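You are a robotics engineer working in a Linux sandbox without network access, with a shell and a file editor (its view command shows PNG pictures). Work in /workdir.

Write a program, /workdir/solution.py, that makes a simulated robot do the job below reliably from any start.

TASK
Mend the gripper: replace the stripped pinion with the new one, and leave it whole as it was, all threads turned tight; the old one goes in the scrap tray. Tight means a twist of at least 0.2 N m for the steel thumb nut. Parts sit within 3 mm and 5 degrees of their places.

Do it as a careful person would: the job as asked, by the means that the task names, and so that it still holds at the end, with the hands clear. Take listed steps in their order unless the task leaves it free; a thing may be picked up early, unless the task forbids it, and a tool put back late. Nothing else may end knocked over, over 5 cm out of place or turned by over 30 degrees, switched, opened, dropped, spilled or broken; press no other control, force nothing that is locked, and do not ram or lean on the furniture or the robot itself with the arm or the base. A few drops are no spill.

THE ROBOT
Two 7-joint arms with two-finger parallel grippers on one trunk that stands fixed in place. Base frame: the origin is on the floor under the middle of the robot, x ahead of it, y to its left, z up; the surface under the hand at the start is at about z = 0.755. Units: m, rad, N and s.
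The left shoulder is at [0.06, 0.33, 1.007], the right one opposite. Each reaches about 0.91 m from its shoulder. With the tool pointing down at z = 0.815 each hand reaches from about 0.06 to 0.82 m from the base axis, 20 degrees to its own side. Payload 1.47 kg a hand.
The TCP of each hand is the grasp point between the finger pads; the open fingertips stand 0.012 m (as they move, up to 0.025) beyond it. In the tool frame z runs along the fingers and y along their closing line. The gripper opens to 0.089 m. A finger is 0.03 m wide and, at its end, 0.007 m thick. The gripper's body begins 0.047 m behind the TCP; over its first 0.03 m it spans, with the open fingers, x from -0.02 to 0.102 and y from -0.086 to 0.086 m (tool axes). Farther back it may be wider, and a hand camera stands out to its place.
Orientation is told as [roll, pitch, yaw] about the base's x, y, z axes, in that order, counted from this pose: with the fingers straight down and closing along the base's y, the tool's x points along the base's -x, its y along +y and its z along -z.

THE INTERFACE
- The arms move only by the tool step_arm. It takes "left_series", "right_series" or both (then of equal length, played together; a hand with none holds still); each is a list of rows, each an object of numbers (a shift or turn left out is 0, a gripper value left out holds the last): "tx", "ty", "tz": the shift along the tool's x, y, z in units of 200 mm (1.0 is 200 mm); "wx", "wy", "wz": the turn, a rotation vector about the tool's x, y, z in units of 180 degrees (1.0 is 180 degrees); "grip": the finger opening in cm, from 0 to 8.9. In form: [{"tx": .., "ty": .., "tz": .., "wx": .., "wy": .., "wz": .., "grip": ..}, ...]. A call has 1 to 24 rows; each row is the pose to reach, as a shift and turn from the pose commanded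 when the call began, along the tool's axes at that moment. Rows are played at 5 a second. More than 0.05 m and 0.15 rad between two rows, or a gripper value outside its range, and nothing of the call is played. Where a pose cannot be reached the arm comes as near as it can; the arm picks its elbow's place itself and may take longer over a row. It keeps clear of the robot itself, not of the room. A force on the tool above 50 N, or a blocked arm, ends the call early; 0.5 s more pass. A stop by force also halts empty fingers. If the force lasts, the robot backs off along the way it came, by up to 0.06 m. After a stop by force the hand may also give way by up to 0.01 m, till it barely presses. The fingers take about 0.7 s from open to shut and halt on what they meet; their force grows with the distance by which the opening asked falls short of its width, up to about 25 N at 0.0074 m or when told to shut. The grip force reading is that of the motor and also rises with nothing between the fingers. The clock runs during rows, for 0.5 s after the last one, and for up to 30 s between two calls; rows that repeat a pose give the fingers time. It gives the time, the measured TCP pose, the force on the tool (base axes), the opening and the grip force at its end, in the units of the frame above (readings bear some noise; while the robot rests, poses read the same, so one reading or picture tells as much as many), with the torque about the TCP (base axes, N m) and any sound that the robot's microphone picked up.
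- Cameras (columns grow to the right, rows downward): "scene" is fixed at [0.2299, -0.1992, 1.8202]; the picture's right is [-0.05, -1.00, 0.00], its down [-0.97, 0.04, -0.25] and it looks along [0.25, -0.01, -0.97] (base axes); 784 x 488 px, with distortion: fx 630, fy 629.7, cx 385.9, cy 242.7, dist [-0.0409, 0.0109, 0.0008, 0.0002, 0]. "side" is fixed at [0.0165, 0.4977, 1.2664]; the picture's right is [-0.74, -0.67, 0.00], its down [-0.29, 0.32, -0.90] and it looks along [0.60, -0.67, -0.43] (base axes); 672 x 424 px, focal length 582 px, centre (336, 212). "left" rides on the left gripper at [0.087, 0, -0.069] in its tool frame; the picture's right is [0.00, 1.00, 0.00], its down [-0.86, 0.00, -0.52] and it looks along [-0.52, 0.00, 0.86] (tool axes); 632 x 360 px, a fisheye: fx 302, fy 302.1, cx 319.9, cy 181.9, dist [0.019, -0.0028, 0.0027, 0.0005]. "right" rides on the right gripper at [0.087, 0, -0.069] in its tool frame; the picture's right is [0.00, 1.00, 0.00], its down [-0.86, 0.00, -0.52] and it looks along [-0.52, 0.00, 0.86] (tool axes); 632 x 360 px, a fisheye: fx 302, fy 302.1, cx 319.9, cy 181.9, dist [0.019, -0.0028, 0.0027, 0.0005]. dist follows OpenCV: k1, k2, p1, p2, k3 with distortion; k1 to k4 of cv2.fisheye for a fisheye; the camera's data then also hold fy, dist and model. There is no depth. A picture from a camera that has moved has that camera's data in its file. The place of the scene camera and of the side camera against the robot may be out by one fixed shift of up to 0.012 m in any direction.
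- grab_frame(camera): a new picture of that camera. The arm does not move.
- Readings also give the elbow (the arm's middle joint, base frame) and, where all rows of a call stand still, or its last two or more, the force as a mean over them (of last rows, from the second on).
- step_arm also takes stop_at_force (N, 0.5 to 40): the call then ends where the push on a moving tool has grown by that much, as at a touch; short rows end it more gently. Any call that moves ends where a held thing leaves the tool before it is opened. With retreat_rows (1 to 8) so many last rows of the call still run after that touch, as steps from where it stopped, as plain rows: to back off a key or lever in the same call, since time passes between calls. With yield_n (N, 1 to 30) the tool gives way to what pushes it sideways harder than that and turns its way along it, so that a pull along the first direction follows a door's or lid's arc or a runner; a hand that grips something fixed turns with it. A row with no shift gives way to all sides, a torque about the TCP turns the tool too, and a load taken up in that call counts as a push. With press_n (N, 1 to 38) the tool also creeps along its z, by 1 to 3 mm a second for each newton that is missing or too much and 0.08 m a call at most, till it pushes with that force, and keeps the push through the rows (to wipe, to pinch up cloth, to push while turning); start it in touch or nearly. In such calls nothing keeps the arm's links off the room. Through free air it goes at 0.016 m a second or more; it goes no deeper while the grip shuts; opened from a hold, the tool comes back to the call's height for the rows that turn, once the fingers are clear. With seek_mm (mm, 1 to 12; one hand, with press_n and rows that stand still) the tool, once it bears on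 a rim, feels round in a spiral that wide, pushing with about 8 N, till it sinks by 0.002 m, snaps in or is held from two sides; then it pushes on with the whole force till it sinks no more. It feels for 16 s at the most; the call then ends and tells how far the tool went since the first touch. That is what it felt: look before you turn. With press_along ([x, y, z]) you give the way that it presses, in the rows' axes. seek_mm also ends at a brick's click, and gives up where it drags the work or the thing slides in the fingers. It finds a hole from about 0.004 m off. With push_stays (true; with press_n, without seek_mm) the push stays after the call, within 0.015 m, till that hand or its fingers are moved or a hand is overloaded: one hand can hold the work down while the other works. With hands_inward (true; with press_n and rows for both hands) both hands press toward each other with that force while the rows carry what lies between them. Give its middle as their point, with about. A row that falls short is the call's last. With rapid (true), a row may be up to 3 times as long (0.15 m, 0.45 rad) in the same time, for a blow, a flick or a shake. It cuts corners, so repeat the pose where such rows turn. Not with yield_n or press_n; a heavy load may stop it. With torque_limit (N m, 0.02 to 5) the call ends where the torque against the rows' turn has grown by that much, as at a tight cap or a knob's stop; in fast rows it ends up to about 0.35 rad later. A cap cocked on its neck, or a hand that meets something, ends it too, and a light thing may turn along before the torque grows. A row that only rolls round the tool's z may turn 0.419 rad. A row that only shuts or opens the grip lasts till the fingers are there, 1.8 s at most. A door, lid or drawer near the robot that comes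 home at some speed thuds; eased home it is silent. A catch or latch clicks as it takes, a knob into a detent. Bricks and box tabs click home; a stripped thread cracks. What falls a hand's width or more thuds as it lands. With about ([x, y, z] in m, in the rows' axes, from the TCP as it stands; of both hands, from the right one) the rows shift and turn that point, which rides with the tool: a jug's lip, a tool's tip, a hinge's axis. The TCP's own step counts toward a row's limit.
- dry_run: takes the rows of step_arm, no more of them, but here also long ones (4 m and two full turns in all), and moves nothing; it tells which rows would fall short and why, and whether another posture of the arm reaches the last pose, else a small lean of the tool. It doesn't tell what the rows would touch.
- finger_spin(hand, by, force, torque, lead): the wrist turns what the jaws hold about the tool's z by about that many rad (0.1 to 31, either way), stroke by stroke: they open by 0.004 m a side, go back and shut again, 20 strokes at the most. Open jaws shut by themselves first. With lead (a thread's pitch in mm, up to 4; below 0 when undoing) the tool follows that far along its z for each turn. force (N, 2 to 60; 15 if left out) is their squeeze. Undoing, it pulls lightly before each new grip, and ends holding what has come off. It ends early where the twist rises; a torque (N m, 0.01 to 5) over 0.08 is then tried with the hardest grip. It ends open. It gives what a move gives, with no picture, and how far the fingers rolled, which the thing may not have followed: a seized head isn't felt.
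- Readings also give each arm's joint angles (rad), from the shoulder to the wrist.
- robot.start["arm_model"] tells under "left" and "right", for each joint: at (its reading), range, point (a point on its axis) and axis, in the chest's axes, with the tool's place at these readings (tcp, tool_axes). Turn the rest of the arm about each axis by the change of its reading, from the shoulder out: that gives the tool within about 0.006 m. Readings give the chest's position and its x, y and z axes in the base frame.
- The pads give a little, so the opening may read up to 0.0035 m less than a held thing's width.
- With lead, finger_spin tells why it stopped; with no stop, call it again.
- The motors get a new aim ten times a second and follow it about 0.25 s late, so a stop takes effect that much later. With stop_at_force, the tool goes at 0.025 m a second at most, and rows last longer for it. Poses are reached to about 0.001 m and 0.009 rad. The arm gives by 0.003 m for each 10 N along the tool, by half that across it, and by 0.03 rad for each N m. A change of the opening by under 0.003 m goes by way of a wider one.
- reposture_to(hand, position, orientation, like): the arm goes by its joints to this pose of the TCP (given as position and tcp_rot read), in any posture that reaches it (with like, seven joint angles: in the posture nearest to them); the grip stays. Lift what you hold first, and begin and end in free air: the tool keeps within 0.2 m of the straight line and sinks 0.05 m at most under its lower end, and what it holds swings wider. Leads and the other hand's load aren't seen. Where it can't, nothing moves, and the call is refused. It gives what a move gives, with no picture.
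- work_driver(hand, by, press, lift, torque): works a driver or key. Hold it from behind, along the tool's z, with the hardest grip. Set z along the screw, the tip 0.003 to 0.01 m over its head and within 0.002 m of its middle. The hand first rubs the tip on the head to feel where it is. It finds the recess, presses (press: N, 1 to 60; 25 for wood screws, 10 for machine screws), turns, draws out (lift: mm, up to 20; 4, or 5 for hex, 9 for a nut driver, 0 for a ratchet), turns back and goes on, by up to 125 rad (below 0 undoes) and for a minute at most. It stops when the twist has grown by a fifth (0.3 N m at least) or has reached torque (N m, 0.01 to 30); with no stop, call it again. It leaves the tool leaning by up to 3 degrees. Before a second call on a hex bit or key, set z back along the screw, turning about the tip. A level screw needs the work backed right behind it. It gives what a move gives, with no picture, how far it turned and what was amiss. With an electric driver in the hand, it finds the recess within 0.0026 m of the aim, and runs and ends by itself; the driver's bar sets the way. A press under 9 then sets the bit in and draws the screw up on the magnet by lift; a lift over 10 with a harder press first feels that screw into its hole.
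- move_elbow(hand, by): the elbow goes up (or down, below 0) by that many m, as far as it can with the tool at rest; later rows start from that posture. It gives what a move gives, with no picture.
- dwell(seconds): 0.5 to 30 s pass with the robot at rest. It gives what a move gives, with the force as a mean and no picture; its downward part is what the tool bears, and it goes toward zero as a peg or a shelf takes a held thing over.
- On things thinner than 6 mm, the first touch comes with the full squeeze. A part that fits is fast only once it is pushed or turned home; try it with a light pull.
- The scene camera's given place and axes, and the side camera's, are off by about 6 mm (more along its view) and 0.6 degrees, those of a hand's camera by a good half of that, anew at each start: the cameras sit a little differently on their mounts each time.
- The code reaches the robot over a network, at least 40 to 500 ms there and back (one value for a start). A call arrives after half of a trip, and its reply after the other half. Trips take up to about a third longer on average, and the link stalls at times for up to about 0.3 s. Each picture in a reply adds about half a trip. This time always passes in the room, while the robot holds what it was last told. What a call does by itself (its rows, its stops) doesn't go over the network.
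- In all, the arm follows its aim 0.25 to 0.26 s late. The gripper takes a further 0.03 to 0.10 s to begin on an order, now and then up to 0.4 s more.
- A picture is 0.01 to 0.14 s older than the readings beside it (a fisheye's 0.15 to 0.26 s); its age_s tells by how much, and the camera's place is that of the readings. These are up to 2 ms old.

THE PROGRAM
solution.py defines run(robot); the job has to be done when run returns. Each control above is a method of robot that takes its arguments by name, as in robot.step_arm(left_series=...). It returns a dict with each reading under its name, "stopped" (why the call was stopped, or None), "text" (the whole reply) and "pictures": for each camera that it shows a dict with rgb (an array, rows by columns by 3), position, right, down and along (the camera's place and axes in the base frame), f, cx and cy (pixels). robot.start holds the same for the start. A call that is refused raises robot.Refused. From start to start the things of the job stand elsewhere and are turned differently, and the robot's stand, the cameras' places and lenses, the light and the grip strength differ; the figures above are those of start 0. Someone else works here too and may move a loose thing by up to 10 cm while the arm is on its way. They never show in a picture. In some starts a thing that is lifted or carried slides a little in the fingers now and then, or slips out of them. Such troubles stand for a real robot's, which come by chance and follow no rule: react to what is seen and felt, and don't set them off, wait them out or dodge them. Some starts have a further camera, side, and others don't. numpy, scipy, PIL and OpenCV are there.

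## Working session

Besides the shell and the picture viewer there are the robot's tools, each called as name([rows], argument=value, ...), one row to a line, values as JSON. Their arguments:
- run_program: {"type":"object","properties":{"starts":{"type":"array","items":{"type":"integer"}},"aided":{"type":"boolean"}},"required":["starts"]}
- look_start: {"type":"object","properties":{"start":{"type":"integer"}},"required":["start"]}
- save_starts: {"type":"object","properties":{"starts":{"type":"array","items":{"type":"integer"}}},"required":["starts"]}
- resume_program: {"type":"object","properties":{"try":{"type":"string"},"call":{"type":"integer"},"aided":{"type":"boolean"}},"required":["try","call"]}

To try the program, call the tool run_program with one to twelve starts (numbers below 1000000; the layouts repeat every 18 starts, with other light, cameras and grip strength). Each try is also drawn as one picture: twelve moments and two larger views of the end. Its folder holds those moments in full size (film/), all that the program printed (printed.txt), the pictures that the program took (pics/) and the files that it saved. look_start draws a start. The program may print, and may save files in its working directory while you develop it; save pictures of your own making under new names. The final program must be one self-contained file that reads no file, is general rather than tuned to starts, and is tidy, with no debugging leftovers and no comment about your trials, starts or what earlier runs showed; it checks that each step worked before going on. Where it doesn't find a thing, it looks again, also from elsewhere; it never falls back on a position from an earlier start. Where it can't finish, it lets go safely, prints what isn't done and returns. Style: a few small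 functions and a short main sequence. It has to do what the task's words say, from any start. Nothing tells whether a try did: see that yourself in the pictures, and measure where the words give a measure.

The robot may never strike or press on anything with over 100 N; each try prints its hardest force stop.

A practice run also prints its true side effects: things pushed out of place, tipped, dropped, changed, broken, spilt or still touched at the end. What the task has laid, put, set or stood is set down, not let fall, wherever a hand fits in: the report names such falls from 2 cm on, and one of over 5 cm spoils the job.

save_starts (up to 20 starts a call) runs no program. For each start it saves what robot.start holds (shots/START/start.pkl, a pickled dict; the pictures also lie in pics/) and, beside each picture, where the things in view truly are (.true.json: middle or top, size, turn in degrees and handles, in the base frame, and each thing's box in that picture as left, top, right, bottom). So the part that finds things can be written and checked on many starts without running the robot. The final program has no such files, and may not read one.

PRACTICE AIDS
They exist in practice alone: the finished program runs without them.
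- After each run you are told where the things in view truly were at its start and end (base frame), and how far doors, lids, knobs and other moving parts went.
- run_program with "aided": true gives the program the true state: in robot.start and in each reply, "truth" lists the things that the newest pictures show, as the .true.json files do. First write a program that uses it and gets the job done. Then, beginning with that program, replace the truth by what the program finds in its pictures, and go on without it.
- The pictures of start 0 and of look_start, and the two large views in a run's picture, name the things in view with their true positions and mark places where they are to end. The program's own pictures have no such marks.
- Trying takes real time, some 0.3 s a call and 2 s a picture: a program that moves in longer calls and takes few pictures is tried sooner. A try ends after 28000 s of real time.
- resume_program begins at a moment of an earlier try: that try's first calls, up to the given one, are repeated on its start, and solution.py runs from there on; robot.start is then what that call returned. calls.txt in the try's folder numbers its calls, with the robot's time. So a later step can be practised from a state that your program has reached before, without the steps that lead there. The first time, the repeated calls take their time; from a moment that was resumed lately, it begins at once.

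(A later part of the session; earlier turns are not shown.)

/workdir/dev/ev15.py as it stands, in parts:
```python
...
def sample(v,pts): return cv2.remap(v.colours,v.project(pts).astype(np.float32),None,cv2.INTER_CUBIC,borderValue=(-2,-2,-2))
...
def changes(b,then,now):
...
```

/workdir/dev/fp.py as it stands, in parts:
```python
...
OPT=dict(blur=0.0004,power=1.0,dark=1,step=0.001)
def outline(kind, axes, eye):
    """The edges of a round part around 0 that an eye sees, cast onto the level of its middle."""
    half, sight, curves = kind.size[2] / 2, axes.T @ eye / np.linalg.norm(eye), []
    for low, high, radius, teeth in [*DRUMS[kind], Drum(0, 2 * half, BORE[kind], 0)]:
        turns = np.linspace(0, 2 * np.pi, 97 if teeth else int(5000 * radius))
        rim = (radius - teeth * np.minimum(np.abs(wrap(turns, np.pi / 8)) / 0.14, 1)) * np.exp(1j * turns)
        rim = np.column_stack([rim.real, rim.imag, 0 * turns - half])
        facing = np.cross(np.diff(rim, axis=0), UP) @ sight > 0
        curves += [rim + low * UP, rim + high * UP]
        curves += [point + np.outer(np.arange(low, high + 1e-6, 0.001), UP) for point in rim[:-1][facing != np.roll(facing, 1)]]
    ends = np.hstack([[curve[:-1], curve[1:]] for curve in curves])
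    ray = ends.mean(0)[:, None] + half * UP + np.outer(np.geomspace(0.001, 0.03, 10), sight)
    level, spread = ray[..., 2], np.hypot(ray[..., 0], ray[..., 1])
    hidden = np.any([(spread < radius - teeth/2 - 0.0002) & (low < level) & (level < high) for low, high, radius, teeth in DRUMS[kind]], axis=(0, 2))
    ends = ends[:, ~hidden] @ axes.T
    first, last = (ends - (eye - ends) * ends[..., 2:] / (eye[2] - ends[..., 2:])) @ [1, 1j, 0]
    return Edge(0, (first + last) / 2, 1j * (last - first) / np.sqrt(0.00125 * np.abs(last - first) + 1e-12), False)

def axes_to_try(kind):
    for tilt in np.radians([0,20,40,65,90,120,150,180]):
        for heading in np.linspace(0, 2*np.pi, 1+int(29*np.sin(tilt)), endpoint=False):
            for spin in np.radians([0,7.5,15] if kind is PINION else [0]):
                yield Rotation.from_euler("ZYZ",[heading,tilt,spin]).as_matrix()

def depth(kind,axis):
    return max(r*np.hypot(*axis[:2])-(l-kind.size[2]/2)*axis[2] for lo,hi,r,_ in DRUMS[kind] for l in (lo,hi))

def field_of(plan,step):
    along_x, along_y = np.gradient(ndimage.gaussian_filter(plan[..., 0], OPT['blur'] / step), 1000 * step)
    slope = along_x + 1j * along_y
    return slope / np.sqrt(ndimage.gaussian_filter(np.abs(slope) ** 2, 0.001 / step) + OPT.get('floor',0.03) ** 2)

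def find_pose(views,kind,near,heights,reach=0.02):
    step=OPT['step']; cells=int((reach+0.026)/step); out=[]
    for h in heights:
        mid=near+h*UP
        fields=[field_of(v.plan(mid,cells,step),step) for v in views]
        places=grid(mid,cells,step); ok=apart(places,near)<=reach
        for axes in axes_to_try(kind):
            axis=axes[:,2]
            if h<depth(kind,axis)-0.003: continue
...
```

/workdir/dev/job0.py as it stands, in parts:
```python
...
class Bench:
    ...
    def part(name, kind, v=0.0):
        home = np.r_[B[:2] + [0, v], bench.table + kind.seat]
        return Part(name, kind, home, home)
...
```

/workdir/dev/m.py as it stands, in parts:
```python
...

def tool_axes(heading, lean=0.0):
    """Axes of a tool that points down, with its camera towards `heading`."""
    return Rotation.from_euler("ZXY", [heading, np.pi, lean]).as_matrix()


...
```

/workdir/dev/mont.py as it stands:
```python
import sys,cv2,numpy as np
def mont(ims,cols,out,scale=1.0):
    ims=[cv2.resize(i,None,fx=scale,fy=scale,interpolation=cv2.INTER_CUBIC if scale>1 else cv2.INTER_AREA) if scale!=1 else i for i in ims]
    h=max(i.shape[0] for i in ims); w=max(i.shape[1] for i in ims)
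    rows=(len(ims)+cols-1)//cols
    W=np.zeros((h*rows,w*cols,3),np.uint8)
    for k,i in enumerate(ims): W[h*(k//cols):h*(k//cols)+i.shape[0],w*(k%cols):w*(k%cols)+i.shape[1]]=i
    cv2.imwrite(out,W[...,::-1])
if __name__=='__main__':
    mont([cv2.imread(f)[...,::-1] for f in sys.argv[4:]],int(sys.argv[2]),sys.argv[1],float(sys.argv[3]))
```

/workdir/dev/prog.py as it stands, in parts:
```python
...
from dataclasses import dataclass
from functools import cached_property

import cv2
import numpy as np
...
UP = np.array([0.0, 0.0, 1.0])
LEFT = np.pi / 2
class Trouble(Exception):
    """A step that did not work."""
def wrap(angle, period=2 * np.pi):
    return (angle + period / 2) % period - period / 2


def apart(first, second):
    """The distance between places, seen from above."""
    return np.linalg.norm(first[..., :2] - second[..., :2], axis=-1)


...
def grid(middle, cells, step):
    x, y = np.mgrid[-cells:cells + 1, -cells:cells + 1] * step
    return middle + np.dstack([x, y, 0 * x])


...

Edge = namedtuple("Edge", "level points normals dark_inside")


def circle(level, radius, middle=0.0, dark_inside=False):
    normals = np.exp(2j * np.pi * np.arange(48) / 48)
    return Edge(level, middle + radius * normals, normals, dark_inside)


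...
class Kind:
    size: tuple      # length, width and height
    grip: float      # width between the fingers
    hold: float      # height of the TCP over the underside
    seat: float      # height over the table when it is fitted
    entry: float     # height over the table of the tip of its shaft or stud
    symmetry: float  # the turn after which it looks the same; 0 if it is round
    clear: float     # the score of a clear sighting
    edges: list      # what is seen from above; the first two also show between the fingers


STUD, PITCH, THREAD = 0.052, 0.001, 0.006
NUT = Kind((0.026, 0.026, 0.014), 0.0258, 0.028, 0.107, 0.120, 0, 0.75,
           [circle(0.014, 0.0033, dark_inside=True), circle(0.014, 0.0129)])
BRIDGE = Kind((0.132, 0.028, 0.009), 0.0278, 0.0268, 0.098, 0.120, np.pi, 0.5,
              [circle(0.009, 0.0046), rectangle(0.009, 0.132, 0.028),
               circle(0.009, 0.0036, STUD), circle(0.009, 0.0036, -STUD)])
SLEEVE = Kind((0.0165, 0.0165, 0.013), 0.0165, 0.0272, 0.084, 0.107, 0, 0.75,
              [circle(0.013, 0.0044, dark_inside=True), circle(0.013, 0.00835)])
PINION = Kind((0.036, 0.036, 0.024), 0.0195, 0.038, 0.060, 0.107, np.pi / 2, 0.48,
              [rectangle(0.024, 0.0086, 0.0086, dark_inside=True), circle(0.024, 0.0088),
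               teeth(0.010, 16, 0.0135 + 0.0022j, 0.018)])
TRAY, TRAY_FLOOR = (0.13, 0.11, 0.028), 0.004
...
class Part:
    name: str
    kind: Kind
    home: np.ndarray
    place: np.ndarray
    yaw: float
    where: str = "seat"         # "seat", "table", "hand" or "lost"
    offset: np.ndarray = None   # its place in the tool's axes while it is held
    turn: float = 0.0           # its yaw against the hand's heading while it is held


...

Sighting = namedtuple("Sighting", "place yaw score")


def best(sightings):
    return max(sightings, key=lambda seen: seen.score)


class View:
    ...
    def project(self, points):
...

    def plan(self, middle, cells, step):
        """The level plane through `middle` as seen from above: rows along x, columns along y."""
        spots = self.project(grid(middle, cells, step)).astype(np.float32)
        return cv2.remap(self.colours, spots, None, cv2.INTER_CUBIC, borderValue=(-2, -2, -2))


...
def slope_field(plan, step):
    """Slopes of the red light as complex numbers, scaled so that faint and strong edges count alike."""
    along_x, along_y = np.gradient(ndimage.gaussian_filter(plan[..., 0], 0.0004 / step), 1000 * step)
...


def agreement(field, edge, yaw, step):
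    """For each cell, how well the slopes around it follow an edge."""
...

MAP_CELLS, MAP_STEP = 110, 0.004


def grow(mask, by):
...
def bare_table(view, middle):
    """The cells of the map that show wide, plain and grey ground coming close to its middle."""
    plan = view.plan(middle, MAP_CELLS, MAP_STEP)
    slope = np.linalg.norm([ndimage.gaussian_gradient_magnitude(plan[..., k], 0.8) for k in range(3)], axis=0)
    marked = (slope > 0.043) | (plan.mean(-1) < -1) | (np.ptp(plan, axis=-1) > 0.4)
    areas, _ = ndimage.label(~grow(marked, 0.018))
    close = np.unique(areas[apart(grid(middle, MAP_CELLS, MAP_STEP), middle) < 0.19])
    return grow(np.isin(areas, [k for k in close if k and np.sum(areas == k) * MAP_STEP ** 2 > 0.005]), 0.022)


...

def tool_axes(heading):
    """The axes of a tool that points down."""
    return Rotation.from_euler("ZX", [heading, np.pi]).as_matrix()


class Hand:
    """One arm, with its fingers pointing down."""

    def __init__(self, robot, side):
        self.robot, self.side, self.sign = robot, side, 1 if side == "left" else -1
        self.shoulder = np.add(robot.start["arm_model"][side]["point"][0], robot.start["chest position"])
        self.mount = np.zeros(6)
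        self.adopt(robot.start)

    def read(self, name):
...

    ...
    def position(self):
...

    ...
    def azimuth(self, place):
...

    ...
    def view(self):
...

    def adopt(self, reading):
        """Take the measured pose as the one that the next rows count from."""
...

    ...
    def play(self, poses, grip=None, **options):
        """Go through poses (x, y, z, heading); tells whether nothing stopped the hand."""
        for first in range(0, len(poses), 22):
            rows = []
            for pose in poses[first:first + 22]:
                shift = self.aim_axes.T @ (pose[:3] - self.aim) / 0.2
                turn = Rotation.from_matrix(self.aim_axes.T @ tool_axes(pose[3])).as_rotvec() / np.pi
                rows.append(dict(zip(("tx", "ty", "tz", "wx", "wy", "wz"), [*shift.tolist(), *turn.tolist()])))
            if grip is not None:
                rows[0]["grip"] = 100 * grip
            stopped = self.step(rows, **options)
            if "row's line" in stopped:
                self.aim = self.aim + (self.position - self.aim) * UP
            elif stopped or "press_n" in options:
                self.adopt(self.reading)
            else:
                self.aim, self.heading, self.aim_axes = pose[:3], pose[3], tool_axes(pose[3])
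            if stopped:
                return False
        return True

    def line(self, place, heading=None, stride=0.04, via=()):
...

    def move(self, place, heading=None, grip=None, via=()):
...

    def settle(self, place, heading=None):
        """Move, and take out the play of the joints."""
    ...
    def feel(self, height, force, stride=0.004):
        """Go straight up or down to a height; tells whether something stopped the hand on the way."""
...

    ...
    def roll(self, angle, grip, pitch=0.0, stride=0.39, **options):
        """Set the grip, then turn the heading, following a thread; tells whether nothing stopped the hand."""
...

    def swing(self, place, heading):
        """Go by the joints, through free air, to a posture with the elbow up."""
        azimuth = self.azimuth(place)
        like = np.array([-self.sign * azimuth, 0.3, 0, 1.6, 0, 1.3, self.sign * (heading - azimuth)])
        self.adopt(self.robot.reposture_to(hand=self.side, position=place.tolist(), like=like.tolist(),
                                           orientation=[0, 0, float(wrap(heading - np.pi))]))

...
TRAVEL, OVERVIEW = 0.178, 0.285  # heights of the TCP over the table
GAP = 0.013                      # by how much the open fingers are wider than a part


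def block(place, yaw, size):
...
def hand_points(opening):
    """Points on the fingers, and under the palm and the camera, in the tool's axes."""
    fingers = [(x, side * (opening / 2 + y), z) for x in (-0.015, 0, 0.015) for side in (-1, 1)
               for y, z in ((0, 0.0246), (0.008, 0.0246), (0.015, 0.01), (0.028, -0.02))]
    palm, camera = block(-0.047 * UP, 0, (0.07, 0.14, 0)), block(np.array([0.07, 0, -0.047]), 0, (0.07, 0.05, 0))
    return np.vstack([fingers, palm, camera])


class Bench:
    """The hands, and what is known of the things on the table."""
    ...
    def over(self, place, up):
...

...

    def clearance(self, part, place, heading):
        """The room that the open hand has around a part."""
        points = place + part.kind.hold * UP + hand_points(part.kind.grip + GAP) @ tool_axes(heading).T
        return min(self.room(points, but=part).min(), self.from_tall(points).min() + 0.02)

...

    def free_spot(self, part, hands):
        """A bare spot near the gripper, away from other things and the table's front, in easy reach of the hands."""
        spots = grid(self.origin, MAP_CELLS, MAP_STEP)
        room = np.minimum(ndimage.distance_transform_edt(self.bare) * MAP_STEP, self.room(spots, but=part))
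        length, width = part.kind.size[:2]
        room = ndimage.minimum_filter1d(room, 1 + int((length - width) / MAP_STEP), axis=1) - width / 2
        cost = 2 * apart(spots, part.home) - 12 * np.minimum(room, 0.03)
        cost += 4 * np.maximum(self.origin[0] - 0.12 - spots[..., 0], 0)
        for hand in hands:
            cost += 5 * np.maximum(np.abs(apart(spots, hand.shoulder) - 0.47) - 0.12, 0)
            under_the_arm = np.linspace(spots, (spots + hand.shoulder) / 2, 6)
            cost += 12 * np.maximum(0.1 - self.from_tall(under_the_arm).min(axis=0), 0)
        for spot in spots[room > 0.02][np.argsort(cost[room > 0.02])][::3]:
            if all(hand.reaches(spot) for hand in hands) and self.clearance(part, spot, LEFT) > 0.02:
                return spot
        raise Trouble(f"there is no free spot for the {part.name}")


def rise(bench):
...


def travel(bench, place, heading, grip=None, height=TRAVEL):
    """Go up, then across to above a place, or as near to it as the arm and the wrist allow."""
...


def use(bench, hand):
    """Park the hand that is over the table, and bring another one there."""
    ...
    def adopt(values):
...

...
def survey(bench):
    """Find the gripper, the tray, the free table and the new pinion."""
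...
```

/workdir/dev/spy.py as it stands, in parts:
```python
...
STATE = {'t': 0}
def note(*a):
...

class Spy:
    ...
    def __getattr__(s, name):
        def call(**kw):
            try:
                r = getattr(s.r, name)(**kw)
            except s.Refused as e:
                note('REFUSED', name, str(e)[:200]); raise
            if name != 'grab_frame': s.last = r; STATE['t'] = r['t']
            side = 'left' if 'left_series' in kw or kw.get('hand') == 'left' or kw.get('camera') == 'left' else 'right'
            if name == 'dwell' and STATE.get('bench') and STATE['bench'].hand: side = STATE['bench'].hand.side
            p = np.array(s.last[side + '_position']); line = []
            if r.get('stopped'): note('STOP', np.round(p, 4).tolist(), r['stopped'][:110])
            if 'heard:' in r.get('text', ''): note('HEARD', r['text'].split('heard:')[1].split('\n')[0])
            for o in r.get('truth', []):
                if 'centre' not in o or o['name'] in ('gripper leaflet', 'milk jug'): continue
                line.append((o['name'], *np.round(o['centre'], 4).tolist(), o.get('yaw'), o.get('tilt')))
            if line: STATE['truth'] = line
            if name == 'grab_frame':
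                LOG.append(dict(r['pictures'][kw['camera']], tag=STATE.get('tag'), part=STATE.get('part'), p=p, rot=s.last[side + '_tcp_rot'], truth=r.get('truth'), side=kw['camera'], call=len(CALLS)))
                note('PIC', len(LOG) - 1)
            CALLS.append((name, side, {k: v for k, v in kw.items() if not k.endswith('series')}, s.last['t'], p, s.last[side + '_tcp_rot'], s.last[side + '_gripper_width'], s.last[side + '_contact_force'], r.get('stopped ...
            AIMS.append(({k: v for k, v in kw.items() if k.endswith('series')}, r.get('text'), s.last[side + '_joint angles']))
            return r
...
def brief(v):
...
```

```bash
cd /workdir; cat dev/strays.py; cat dev/ev13.py dev/ev14.py; cat dev/drop.py; cat dev/show.py
```

```text
import pickle,glob,re,numpy as np,sys,cv2
sys.path.insert(0,'/workdir/dev')
import prog as P
TRUE={'left nut':'steel thumb nut','right nut':'steel thumb nut','bridge':'bearing bridge','sleeve':'bronze sleeve','new pinion':'pinion','stripped pinion':'stripped pinion'}
KIND={'left nut':P.NUT,'right nut':P.NUT,'bridge':P.BRIDGE,'sleeve':P.SLEEVE,'new pinion':P.PINION,'stripped pinion':P.PINION}
def build():
    out=[]
    for d in sorted(glob.glob('/workdir/runs/02[89]_*')):
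        L,C=pickle.load(open(d+'/log.pkl','rb')); B=pickle.load(open(d+'/more.pkl','rb'))[1]
        idx=[i for i,l in enumerate(L) if l['tag']=='strayclose']
        for i in [i for i in idx if abs(P.wrap(L[i]['rot'][2]+np.pi-np.radians(20)))<0.1]:
            close=L[i:i+3]; over=[l for l in L[i-5:i] if l['tag']=='stray']
            name=close[0]['part']; c=[o for l in close[1:2] for o in l['truth'] if o['name']==TRUE[name]]
            if not c: continue
            o=min(c,key=lambda o:np.linalg.norm(np.array(o['centre'][:2])-close[1]['p'][:2]))
            out.append(dict(run=d[-11:],i=i,name=name,close=close,over=over,centre=np.array(o['centre']),tilt=o['tilt'],yaw=o['yaw'],B=B,truth=close[1]['truth'],survey=L[:9]))
    return out
def load():
    try: return pickle.load(open('/workdir/dev/strays.pkl','rb'))
    except FileNotFoundError:
        S=build(); pickle.dump(S,open('/workdir/dev/strays.pkl','wb')); return S
def view(s,l): return P.View(l,s['B']['mounts'][l['side']])
def crop(s,l,half=0.035,n=120):
    v=view(s,l); sp=v.project(P.grid(s['centre'],n//2,2*half/n)).astype(np.float32)
    return cv2.remap(l['rgb'],sp,None,cv2.INTER_CUBIC)[::-1,::-1].copy()
if __name__=='__main__':
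    from mont import mont
    S=load(); print(len(S)); ims=[]
    for k,s in enumerate(S):
        if any(a in s['name'] for a in sys.argv[1:]):
            im=np.hstack([crop(s,l) for l in s['close']]); cv2.putText(im,f"{k} t{s['tilt']} y{s['yaw']:.0f} z{s['centre'][2]}",(2,11),0,0.42,(255,255,0),1); ims.append(im)
    mont(ims,4,'/workdir/view/a.png',1.1)
import sys,time; sys.path.insert(0,'/workdir/dev')
import strays as T, fp, numpy as np, prog as P, pickle, cv2
from multiprocessing import Pool
cv2.setNumThreads(1)
S=T.load()
def one(k):
    s=S[k]; kind=T.KIND[s['name']]
    if kind is P.BRIDGE: return None
    rng=np.random.default_rng(k); near=s['centre']+[*rng.uniform(-.008,.008,2),0]; near[2]=s['B']['origin'][2]
    h0=s['centre'][2]-near[2]
    hs=np.arange(0.007,0.03,0.005) if -0.001<h0<0.03 else h0+np.arange(-0.0115,0.012,0.005)
    if h0<0: near[2]-=0.015; hs=np.arange(0.007,0.03,0.005)
    return fp.find_pose([T.view(s,l) for l in s['close']],kind,near,hs,0.015)
if __name__=='__main__':
    for a in sys.argv[1:]: k,v=a.split('='); fp.OPT[k]=float(v)
    t=time.time()
    with Pool(2) as p: R=p.map(one,range(len(S)))
    pickle.dump(R,open('/tmp/R.pkl','wb')); print(time.time()-t)
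import sys; sys.path.insert(0,'/workdir/dev')
import strays as T, numpy as np, pickle, prog as P
S=T.load(); R=pickle.load(open('/tmp/R.pkl','rb'))
STABLE={P.NUT:(0,90,180),P.SLEEVE:(0,90,180),P.PINION:(0,90,120,180)}
for pen in (1,0.85,0.75):
  for pw in (1,0.75,0.5):
    bad=[]
    for k,(s,r) in enumerate(zip(S,R)):
        if r is None: continue
        kind=T.KIND[s['name']]; table=s['centre'][2]<0.79
        def prior(x): return 1 if round(np.degrees(np.arccos(x[3][2]))) in STABLE[kind] and (x[4]<0.003 or not table) else pen
        t,w,pl,ax,_=max(r,key=lambda x:x[0]/x[1]**pw*prior(x)); tilt=np.degrees(np.arccos(ax[2])); e=1000*(pl-s['centre'])
        dt=abs(tilt-s['tilt']); 
        if s['name']=='sleeve': dt=min(dt,abs(180-tilt-s['tilt']))
        line=f"{k:2d} {s['name'][-8:]:8s} true {s['tilt']:3d} got {tilt:3.0f} az {np.degrees(np.arctan2(ax[1],ax[0])):4.0f} err {np.round(e,1).tolist()} s {t/w:.2f}"
        if dt>22 or np.hypot(*e[:2])>3 or abs(e[2])>5: bad.append(k); line+=' BAD'
        if len(sys.argv)>2 and float(sys.argv[1])==pw and float(sys.argv[2])==pen and ('pinion' in s['name'] or 'BAD' in line or s['tilt']==90): print(line)
    print(pen,pw,len(bad),bad)

# ---- dev only: release parts on purpose to see how they come to rest ----
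RNG = np.random.default_rng(int(time.time() * 1000) % 2 ** 31)
def true_of(bench, part):
    c = [l for l in STATE['truth'] if l[0] == TRUE[part.name]]
    if len(c) == 2:
        other = next(p for p in bench.parts if p.kind is NUT and p is not part)
        c.sort(key=lambda l: -np.linalg.norm(np.array(l[1:4]) - other.place))
    elif part.kind is NUT and c:
        other = next(p for p in bench.parts if p.kind is NUT and p is not part)
        if np.linalg.norm(np.array(c[0][1:3]) - other.place[:2]) < 0.01: return None
    return c[0] if c else None

def drop_on_way(bench, part, place, down_to):
    hand = bench.hand
    def move(place, heading=None, grip=None, via=()):
        poses = hand.line(place, heading, via=via)
        high = [k for k, p in enumerate(poses[:21]) if p[2] - part.kind.hold > bench.origin[2] + 0.03]
        k = int(RNG.choice(high))
        def step(rows, **o):
            rows[k]['grip'] = 100 * (part.kind.grip + 0.003)
            return Hand.step(hand, rows[:k + 1 + int(RNG.random() < 0.7)], **o)
        hand.step = step
        hand.play(poses[:22]); del hand.step
        STATE['from'] = (k, len(poses), np.round(poses[max(k - 1, 0)][:3] - bench.origin - part.kind.hold * UP, 3).tolist())
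        hand.adopt(bench.robot.dwell(seconds=3))
        raise Trouble('dropped')
    hand.move = move
    try: carry(bench, part, place, LEFT, down_to)
    except Trouble: pass
    del hand.move
    rise(bench)
    l = true_of(bench, part)
    rel = l and np.round(np.array(l[1:4]) - bench.origin, 3).tolist()
    note('RESULT', part.name, STATE['from'], rel, l and l[4:])
    if l is None or l[3] < 0.7:
        part.where = 'gone'; return False
    part.where, part.place, part.yaw = 'table', np.array(l[1:4]) - part.kind.size[2] / 2 * UP, np.radians(l[4])
    if l[5] < 3 and abs(part.place[2] - bench.origin[2]) < 0.002 and bench.room(part.place + 0.01 * UP, but=part) > 0.02:
        return True
    STATE['tag'], STATE['part'] = 'stray', part.name
    hand.grip(0.05)
    list(views_from(bench, OVERVIEWS))
    STATE['tag'] = 'strayclose'
    for heading in (20, 90, 170):
        travel(bench, part.place, np.radians(heading), height=max(TRAVEL, part.place[2] - bench.origin[2] + 0.13)); hand.view()
    return False

def experiment(robot):
    bench = Bench(robot)
    survey(bench)
    left, right, bridge, sleeve, old, new = bench.parts
    for part, count in ((left, 3), (right, 3), (bridge, 3), (sleeve, 4), (old, 1), (new, 3)):
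        for k in range(count):
            try:
                take(bench, part)
                if part is old: ok = drop_on_way(bench, part, bench.hand.within_reach(bench.over(bench.tray.place, TRAVEL)), None)
                elif part.place[2] > bench.origin[2] + 0.03:
                    spot = bench.free_spot(part, [bench.hand]); ok = drop_on_way(bench, part, spot, spot[2] + part.kind.hold + 0.015)
                else: ok = drop_on_way(bench, part, part.home, None)
                if not ok: break
            except (Trouble, robot.Refused) as e:
                note('SKIP', part.name, e)
                try: let_go(bench, part)
                except (Trouble, robot.Refused): pass
                if part.where == 'lost': break
real_run = experiment
import sys; sys.path.insert(0,'/workdir/dev')
from data import *; from mont import mont
import cv2
run=sys.argv[1]; tags=sys.argv[2].split(','); cols=int(sys.argv[3]); sc=float(sys.argv[4])
ims=[]
for r,L in runs((run,)).items():
    for i,l in enumerate(L):
        if l['tag'] in tags or l['tag']+':'+str(l.get('part')) in tags or str(i) in tags:
            im=l['rgb'].copy(); cv2.putText(im,f"{r[-7:]} {i} {l['tag']} {l.get('part','')}",(4,16),0,0.55,(255,255,0),2); ims.append(im)
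print(len(ims)); mont(ims,cols,'view/a.png',sc)
```

```bash
cd /workdir; cat dev/t6.py; sed -i 's/cost += 4 \* np.maximum(self.origin\[0\] - 0.12 - spots\[..., 0\], 0)/cost += 4 * np.maximum(self.origin[0] - 0.03 - spots[..., 0], 0)/' dev/prog.py; grep -n "self.origin\[0\] - 0.03" dev/prog.py; python3 dev/t6.py 027
```

```text
import sys,pickle,glob,numpy as np,cv2
sys.path.insert(0,'/workdir/dev')
import prog as P
from prog import *
from mont import mont
class R: pass
ims=[]
for d in sorted(glob.glob('/workdir/runs/'+sys.argv[1]+'*')):
    r=R(); r.start=pickle.load(open('/workdir/shots/0/start.pkl','rb'))
    b=Bench(r); M=pickle.load(open(d+'/more.pkl','rb'))[1]; L,C=pickle.load(open(d+'/log.pkl','rb'))
    b.origin,b.yaw,b.bare,b.headroom,b.tray=M['origin'],M['yaw'],M['bare'],M['headroom'],Sighting(*M['tray'])
    lab,n=ndimage.label(~b.bare); sz=np.bincount(lab.ravel()); b.bare=b.bare|(sz[lab]<45)
    b.hands.sort(key=lambda h:apart(h.shoulder,b.origin)); h=b.hand=b.hands[0]
    pin=next(l for c in C for l in c[9] if l[0]=='pinion')
    b.parts.append(Part('p',PINION,b.origin,b.over(np.array(pin[1:4]),0),0,'table'))
    im=np.zeros((221,221,3),np.uint8); im[...,1]=b.bare*110; im[...,0]=(b.headroom<0)*160
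    im=cv2.resize(im,None,fx=2,fy=2,interpolation=0)
    def px(p): q=(np.array(p[:2])-b.origin[:2])/0.002+221; return int(q[1]),int(q[0])
    for q in np.vstack([block(*x) for x in b.boxes()])[::3]: cv2.circle(im,px(q),1,(90,90,90),-1)
    for kind,side,col in((NUT,STUD,(255,255,255)),(NUT,-STUD,(255,255,255)),(BRIDGE,0,(80,120,255)),(SLEEVE,0,(255,200,0))):
        p=Part('x',kind,b.at(0,side,kind.seat),b.at(0,side,kind.seat),LEFT,'hand',np.array([0,0,kind.hold]),0.0)
        spot=b.free_spot(p,[h]); p.where='table';p.place=spot;b.parts.append(p)
        cv2.line(im,px(p.home),px(spot),col,1)
        for q in block(spot,LEFT,kind.size): cv2.circle(im,px(q),1,col,-1)
    cv2.circle(im,px(h.shoulder),int(.59/.002),(255,255,255),1); im=np.ascontiguousarray(im[::-1,::-1]); cv2.putText(im,d.split('_')[-1]+' '+h.side,(4,16),0,0.6,(255,255,0),2)
    cv2.putText(im,' '.join(f'{np.degrees(b.best_heading(p)):.0f}' for p in b.parts),(4,36),0,0.6,(255,255,0),2); ims.append(im)
mont(ims,4,'/workdir/view/a.png',0.85)
473:        cost += 4 * np.maximum(self.origin[0] - 0.03 - spots[..., 0], 0)
```

View /workdir/view/a.png

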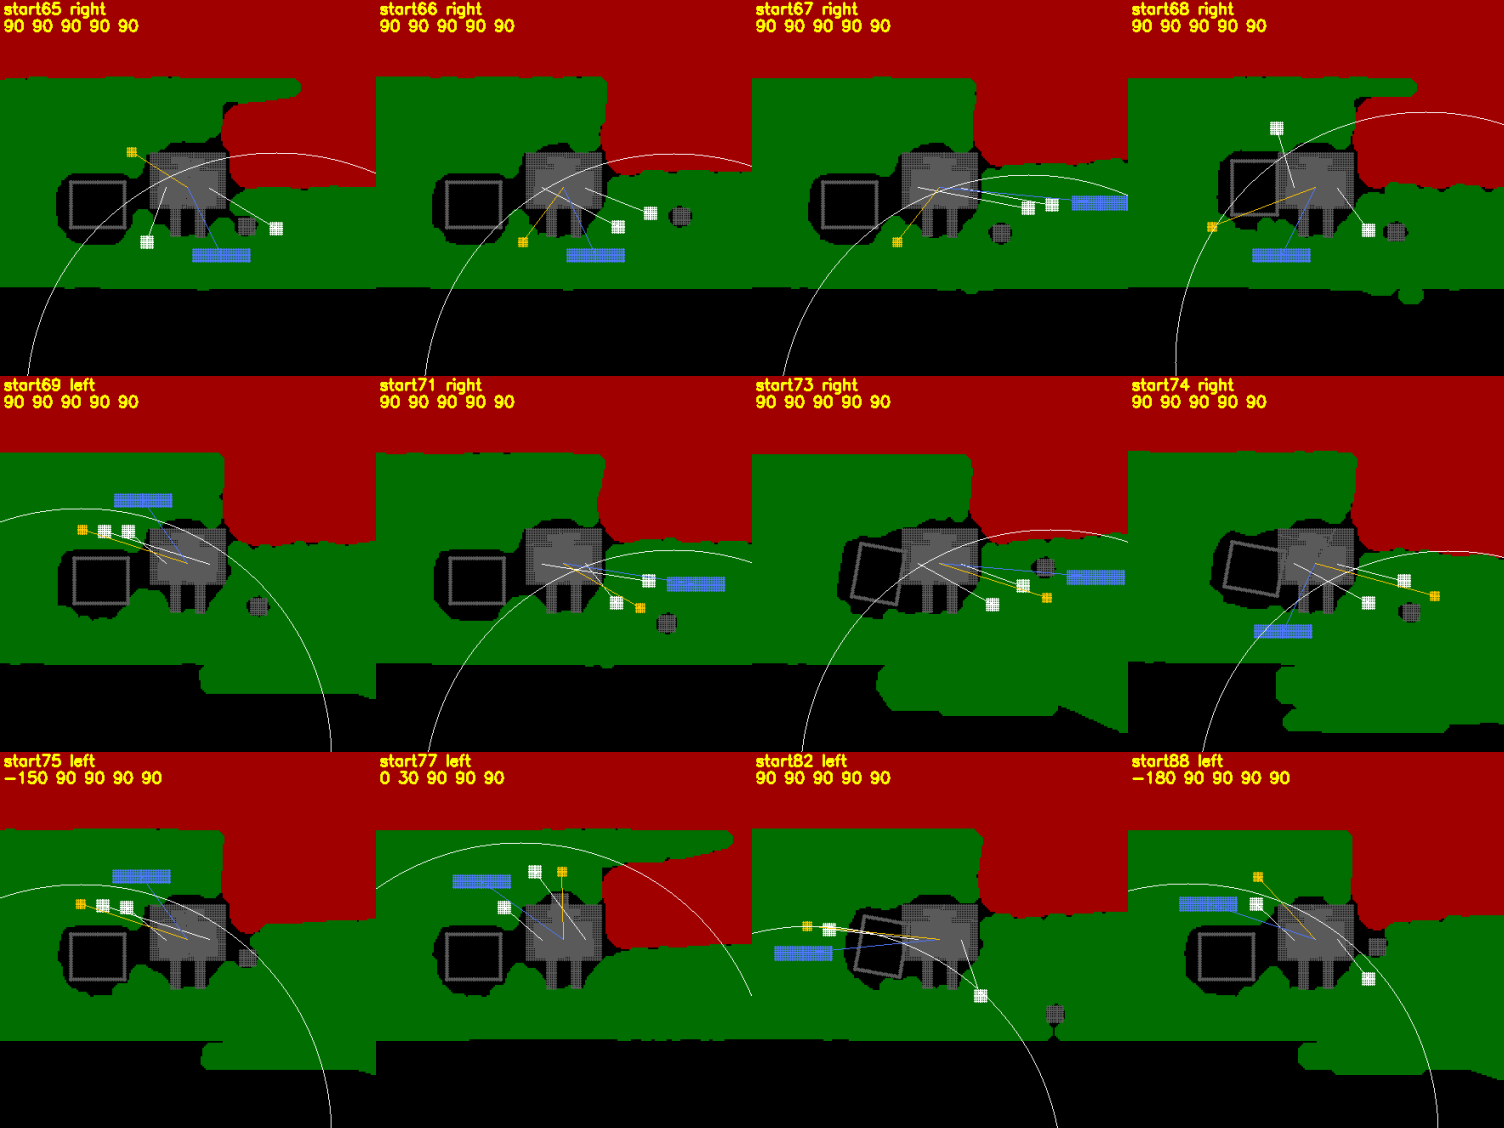

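```bash
cd /workdir; cp dev/prog.py dev/prog_029.py
python3 - <<'E'
import re
p='/workdir/dev/prog.py'; s=open(p).read()
def rep(a,b,n=1):
    global s
    assert s.count(a)==n,(a,s.count(a))
    s=s.replace(a,b)

# ---- parts
rep('''Edge = namedtuple("Edge", "level points normals dark_inside")
''','''Edge = namedtuple("Edge", "level points normals dark_inside")
Drum = namedtuple("Drum", "low high radius teeth", defaults=[0])
''')
rep('''    edges: list      # what is seen from above; the first two also show between the fingers
''','''    edges: list      # what is seen from above; the first two also show between the fingers
    drums: list      # its round shape: first what the fingers take, last the bore
    rests: tuple     # the tilts in degrees at which it can rest by itself
''')
rep('''circle(0.014, 0.0129)])''','''circle(0.014, 0.0129)],
           [Drum(0.005, 0.014, 0.0129), Drum(0, 0.005, 0.007), Drum(0, 0.014, 0.0033)], (0, 90, 180))''')
rep('''circle(0.009, 0.0036, -STUD)])''','''circle(0.009, 0.0036, -STUD)],
              [Drum(0, 0.009, 0.018)], (0,))''')
rep('''circle(0.013, 0.00835)])''','''circle(0.013, 0.00835)],
              [Drum(0, 0.013, 0.00835), Drum(0, 0.013, 0.0044)], (0, 90))''')
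rep('''0.0135 + 0.0022j, 0.018)])''','''0.0135 + 0.0022j, 0.018)],
              [Drum(0.010, 0.024, 0.0092), Drum(0, 0.010, 0.018, 0.0045), Drum(0, 0.024, 0.0048)], (0, 90, 120, 180))''')
rep('''# "seat", "table", "hand" or "lost"''','''# "seat", "table", "hand", "astray" (about its place, in any pose) or "lost"''')

# ---- seeing
rep('''Sighting = namedtuple("Sighting", "place yaw score")
''','''Sighting = namedtuple("Sighting", "place yaw score")
Pose = namedtuple("Pose", "centre axis yaw score")  # the yaw is the way that the axis leans
''')
rep('''    def plan(self, middle, cells, step):
        """The level plane through `middle` as seen from above: rows along x, columns along y."""
        spots = self.project(grid(middle, cells, step)).astype(np.float32)
        return cv2.remap(self.colours, spots, None, cv2.INTER_CUBIC, borderValue=(-2, -2, -2))
''','''    def sample(self, points):
        return cv2.remap(self.colours, self.project(points).astype(np.float32), None, cv2.INTER_CUBIC, borderValue=(-2,) * 3)

    def plan(self, middle, cells, step):
        """The level plane through `middle` as seen from above: rows along x, columns along y."""
        return self.sample(grid(middle, cells, step))
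''')
rep('''MAP_CELLS, MAP_STEP = 110, 0.004

''','''def outline(kind, axes, eye):
    """The edges that an eye sees of a round part with its centre at 0, cast onto the level of that centre."""
    half, sight, curves = kind.size[2] / 2, axes.T @ eye / np.linalg.norm(eye), []
    for low, high, radius, depth in kind.drums:
        turns = np.linspace(0, 2 * np.pi, 97 if depth else int(5000 * radius))
        rim = (radius - depth * np.minimum(np.abs(wrap(turns, np.pi / 8)) / 0.14, 1)) * np.exp(1j * turns)
        rim = np.column_stack([rim.real, rim.imag, 0 * turns])
        facing = np.cross(np.diff(rim, axis=0), UP) @ sight > 0
        curves += [rim + low * UP, rim + high * UP]
        curves += [foot + np.outer(np.arange(low, high + 1e-6, 0.001), UP) for foot in rim[:-1][facing != np.roll(facing, 1)]]
    ends = np.hstack([[curve[:-1], curve[1:]] for curve in curves])
    rays = ends.mean(0)[:, None] + np.outer(np.geomspace(0.001, 0.03, 10), sight)
    hidden = np.any([(apart(rays, 0 * UP) < radius - depth / 2 - 0.0002) & (low < rays[..., 2]) & (rays[..., 2] < high)
                     for low, high, radius, depth in kind.drums], axis=(0, 2))
    ends = (ends[:, ~hidden] - half * UP) @ axes.T
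    first, last = (ends - (eye - ends) * ends[..., 2:] / (eye[2] - ends[..., 2:])) @ [1, 1j, 0]
    return Edge(0, (first + last) / 2, 1j * (last - first) / np.sqrt(np.abs(last - first) + 1e-9), False)


def find_outline(views, kind, tilt, centres, possible):
    """Which of a grid of centres, and which way of leaning by a tilt, best explain the pictures of a round part."""
    middle, step, poses = centres.mean((0, 1)), apart(centres[0, 0], centres[0, 1]), []
    fields = [slope_field(view.sample(centres), step) for view in views]
    yaws = np.linspace(0, 2 * np.pi, 1 + int(29 * np.sin(tilt)), endpoint=False)
    for yaw, spin in product(yaws, np.radians([0, 7.5, 15] if kind is PINION else [0])):
        axes = Rotation.from_euler("ZYZ", [yaw, tilt, spin]).as_matrix()
        edges = [outline(kind, axes, view.position - middle) for view in views]
        scores = sum(agreement(field, edge, 0, step) * len(edge.points) for field, edge in zip(fields, edges))
        scores = scores[possible] / sum(np.sum(np.abs(edge.normals) ** 2) for edge in edges)
        poses.append(Pose(centres[possible][scores.argmax()], axes[:, 2], yaw, scores.max()))
    return best(poses)


MAP_CELLS, MAP_STEP = 110, 0.004


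def steepness(plan):
    return np.linalg.norm([ndimage.gaussian_gradient_magnitude(plan[..., k], 0.8) for k in range(3)], axis=0)

''')
rep('''    slope = np.linalg.norm([ndimage.gaussian_gradient_magnitude(plan[..., k], 0.8) for k in range(3)], axis=0)
    marked = (slope > 0.043)''','''    marked = (steepness(plan) > 0.043)''')
rep('''from functools import cached_property
''','''from functools import cached_property
from itertools import product
''')

# ---- moving
rep('''def tool_axes(heading):
    """The axes of a tool that points down."""
    return Rotation.from_euler("ZX", [heading, np.pi]).as_matrix()
''','''def tool_axes(heading, lean=0.0):
    """The axes of a tool that points down, or leans from there with its camera's side up."""
    return Rotation.from_euler("ZXY", [heading, np.pi, lean]).as_matrix()
''')
rep('''    """One arm, with its fingers pointing down."""''','''    """One arm, with the closing line of its fingers level."""''')
rep('''        self.mount = np.zeros(6)
''','''        self.mount, self.lean = np.zeros(6), 0.0
''')
rep('''self.aim_axes.T @ tool_axes(pose[3])''','''self.aim_axes.T @ tool_axes(pose[3], self.lean)''')
rep('''pose[:3], pose[3], tool_axes(pose[3])''','''pose[:3], pose[3], tool_axes(pose[3], self.lean)''')
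rep('''    def swing(self, place, heading):''','''    def tilt(self, lean):
        """Lean the tool about its closing line."""
        if lean != self.lean:
            turns = np.linspace(0, lean - self.lean, 2 + int(abs(lean - self.lean) / 0.12))[1:]
            stopped = self.step([{"wy": float(turn / np.pi)} for turn in (*turns, turns[-1])])
            self.adopt(self.reading)
            self.lean = np.arcsin(self.axes[2, 0])
            if stopped or abs(lean - self.lean) > 0.1:
                raise Trouble(f"the {self.side} hand could not lean")
            self.lean = lean

    def swing(self, place, heading):''')
open(p,'w').write(s)
E
python3 -c "
import sys; sys.path.insert(0,'dev'); import prog"
```

```text
(no output)
```

```bash
cd /workdir; python3 - <<'E'
p='/workdir/dev/prog.py'; s=open(p).read()
def rep(a,b,n=1):
    global s
    assert s.count(a)==n,(a,s.count(a))
    s=s.replace(a,b)
rep('''GAP = 0.013                      # by how much the open fingers are wider than a part
''','''GAP = 0.013                      # by how much the open fingers are wider than a part
TIP = 0.0246                     # how far the fingers reach beyond the TCP
''')
rep('''    """Points on the fingers, and under the palm and the camera, in the tool's axes."""''','''    """Points on the fingers, under the palm and the camera, and on the back of the hand, in the tool's axes."""''')
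rep('''((0, 0.0246), (0.008, 0.0246), (0.015, 0.01), (0.028, -0.02))]''','''((0, TIP), (0.008, TIP), (0.015, 0.01), (0.028, -0.02))]''')
rep('''    return np.vstack([fingers, palm, camera])''','''    back = list(product([-0.045], np.linspace(-0.07, 0.07, 8), np.linspace(-0.33, -0.08, 14)))
    return np.vstack([fingers, palm, camera, back])''')
rep('''    def clearance(self, part, place, heading):
        """The room that the open hand has around a part."""
        points = place + part.kind.hold * UP + hand_points(part.kind.grip + GAP) @ tool_axes(heading).T''','''    def clearance(self, part, place, heading, lean=0.0):
        """The room that the open hand has around a part."""
        points = place + part.kind.hold * UP + hand_points(part.kind.grip + GAP) @ tool_axes(heading, lean).T''')
rep('''    def free_spot(self, part, hands):''','''    def free_spot(self, part, hands, heading=LEFT, lean=0.0):''')
rep('''self.clearance(part, spot, LEFT) > 0.02''','''self.clearance(part, spot, heading, lean) > 0.02''')
open(p,'w').write(s)
E
cat > dev/lean.py <<'E'

# ---- dev only: how far the hand can lean over the table ----
def experiment(robot):
    bench = Bench(robot)
    survey(bench)
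    part = bench.parts[0]
    for hand in bench.hands:
        use(bench, hand)
        heading = -hand.sign * LEFT
        spot = bench.free_spot(part, [hand], heading, np.radians(80))
        note('SPOT', hand.side, brief(spot), brief(spot - bench.origin), 'az', round(np.degrees(hand.azimuth(spot))))
        travel(bench, spot, heading, 0.026)
        hand.move(bench.over(spot, 0.08))
        for lean in (60, 70, 75, 80, 85):
            try:
                hand.tilt(np.radians(lean))
                hand.settle(bench.over(spot, 0.06))
                t = hand.feel(spot[2] + 0.005, force=3, stride=0.003)
                a = np.arcsin(hand.axes[2, 0])
                note('LEAN', hand.side, lean, round(np.degrees(a), 1), t, 'z', round(1000 * (hand.position[2] - spot[2]), 1), 'corner', round(1000 * (TIP * np.cos(a) + 0.015 * np.sin(a)), 1), hand.read('moment'), hand.read('joint angles'), hand.read('elbow'))
                if lean in (70, 80):
                    for c in robot.start['pictures']:
                        if c in ('scene', 'side'): STATE['tag'] = 'lean'; robot.grab_frame(camera=c)
                hand.move(bench.over(spot, 0.08))
            except Trouble as e:
                note('LEAN', hand.side, lean, e); break
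        hand.move(bench.over(spot, 0.12)); hand.tilt(0.0); rise(bench)
real_run = experiment
E
sed -i "s/p = np.array(s.last\[side + '_position'\]); line = \[\]/p = np.array(s.last[side + '_position']); line = []/" dev/spy.py
cat dev/prog.py dev/spy.py dev/lean.py > solution.py; python3 -c "import solution"
```

```text
(no output)
```

run_program(starts=[0,3,10,11], aided=true)

```text
start 0: the program ran to its end; ended at 195 s after 99 calls; force stops 0; side effects: none; picture: runs/030_start0/film.png
truly, at the start (base frame, m): pinion middle [0.458, -0.209, 0.767], turned 110.0 degrees; bronze sleeve middle [0.62, -0.12, 0.845], turned -90.0 degrees; bearing bridge middle [0.62, -0.12, 0.857], turned -90.0 degrees; steel thumb nut middle [0.62, -0.068, 0.869], turned -90.0 degrees; steel thumb nut middle [0.62, -0.172, 0.869], turned -90.0 degrees; stripped pinion middle [0.62, -0.12, 0.827], turned -90.0 degrees; scrap top [0.58, 0.09, 0.759], turned -90.0 degrees; scrap tray middle [0.58, 0.09, 0.769], turned -90.0 degrees
truly, at the end (base frame, m): pinion middle [0.458, -0.209, 0.767], turned 110.0 degrees; bronze sleeve middle [0.62, -0.12, 0.845], turned -90.0 degrees; bearing bridge middle [0.62, -0.12, 0.857], turned -90.0 degrees; steel thumb nut middle [0.62, -0.068, 0.869], turned -90.0 degrees; steel thumb nut middle [0.62, -0.172, 0.869], turned -90.0 degrees; stripped pinion middle [0.62, -0.12, 0.827], turned -90.0 degrees; scrap top [0.58, 0.09, 0.759], turned -90.0 degrees; scrap tray middle [0.58, 0.09, 0.769], turned -90.0 degrees; milk jug middle [0.985, 0.12, 0.79], turned 100.0 degrees

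start 3: the program ran to its end; ended at 218 s after 97 calls; force stops 0; side effects: none; picture: runs/030_start3/film.png
truly, at the start (base frame, m): pinion middle [0.477, -0.061, 0.767], turned -10.0 degrees; bronze sleeve middle [0.52, 0.08, 0.845], turned -90.0 degrees; bearing bridge middle [0.52, 0.08, 0.857], turned -90.0 degrees; steel thumb nut middle [0.52, 0.132, 0.869], turned -90.0 degrees; steel thumb nut middle [0.52, 0.028, 0.869], turned -90.0 degrees; stripped pinion middle [0.52, 0.08, 0.827], turned -90.0 degrees; scrap top [0.48, 0.29, 0.759], turned -90.0 degrees; scrap tray middle [0.48, 0.29, 0.769], turned -90.0 degrees; gripper leaflet middle [0.658, -0.223, 0.888], turned -87.0 degrees
truly, at the end (base frame, m): pinion middle [0.477, -0.061, 0.767], turned -10.0 degrees; bronze sleeve middle [0.52, 0.08, 0.845], turned -90.0 degrees; bearing bridge middle [0.52, 0.08, 0.857], turned -90.0 degrees; steel thumb nut middle [0.52, 0.132, 0.869], turned -90.0 degrees; steel thumb nut middle [0.52, 0.028, 0.869], turned -90.0 degrees; stripped pinion middle [0.52, 0.08, 0.827], turned -90.0 degrees; scrap top [0.48, 0.29, 0.759], turned -90.0 degrees; gripper leaflet middle [0.658, -0.223, 0.888], turned -87.0 degrees

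start 10: the program ran to its end; ended at 204 s after 101 calls; force stops 0; side effects: none; picture: runs/030_start10/film.png
truly, at the start (base frame, m): pinion middle [0.445, -0.241, 0.767], turned -167.0 degrees; bearing bridge middle [0.62, 0.03, 0.857], turned -90.0 degrees; steel thumb nut middle [0.62, 0.082, 0.869], turned -90.0 degrees; steel thumb nut middle [0.62, -0.022, 0.869], turned -90.0 degrees; stripped pinion middle [0.62, 0.03, 0.827], turned -90.0 degrees; scrap top [0.604, 0.166, 0.764], turned -11.0 degrees; scrap tray middle [0.604, 0.167, 0.773], turned -11.0 degrees
truly, at the end (base frame, m): pinion middle [0.445, -0.241, 0.767], turned -167.0 degrees; bearing bridge middle [0.62, 0.03, 0.857], turned -90.0 degrees; steel thumb nut middle [0.62, 0.082, 0.869], turned -90.0 degrees; steel thumb nut middle [0.62, -0.022, 0.869], turned -90.0 degrees; stripped pinion middle [0.62, 0.03, 0.827], turned -90.0 degrees; scrap top [0.604, 0.166, 0.764], turned -11.0 degrees; gripper leaflet middle [0.78, -0.288, 0.888], turned -89.0 degrees; scrap tray middle [0.604, 0.167, 0.773], turned -11.0 degrees

start 11: the program ran to its end; ended at 204 s after 105 calls; force stops 0; side effects: none; picture: runs/030_start11/film.png
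truly, at the start (base frame, m): pinion middle [0.479, -0.259, 0.767], turned 112.0 degrees; bearing bridge middle [0.57, -0.12, 0.857], turned -90.0 degrees; steel thumb nut middle [0.57, -0.068, 0.869], turned -90.0 degrees; steel thumb nut middle [0.57, -0.172, 0.869], turned -90.0 degrees; stripped pinion middle [0.57, -0.12, 0.827], turned -90.0 degrees; scrap top [0.53, 0.09, 0.759], turned -90.0 degrees; scrap tray middle [0.53, 0.09, 0.769], turned -90.0 degrees; gripper leaflet middle [0.668, -0.421, 0.888], turned -89.0 degrees
truly, at the end (base frame, m): pinion middle [0.479, -0.259, 0.767], turned 112.0 degrees; bearing bridge middle [0.57, -0.12, 0.857], turned -90.0 degrees; steel thumb nut middle [0.57, -0.068, 0.869], turned -90.0 degrees; steel thumb nut middle [0.57, -0.172, 0.869], turned -90.0 degrees; stripped pinion middle [0.57, -0.12, 0.827], turned -90.0 degrees; scrap top [0.53, 0.09, 0.759], turned -90.0 degrees; scrap tray middle [0.53, 0.09, 0.769], turned -90.0 degrees; milk jug middle [0.935, 0.12, 0.79], turned 100.0 degrees; teaspoon middle [0.945, -0.01, 0.747], turned 8.0 degrees
```

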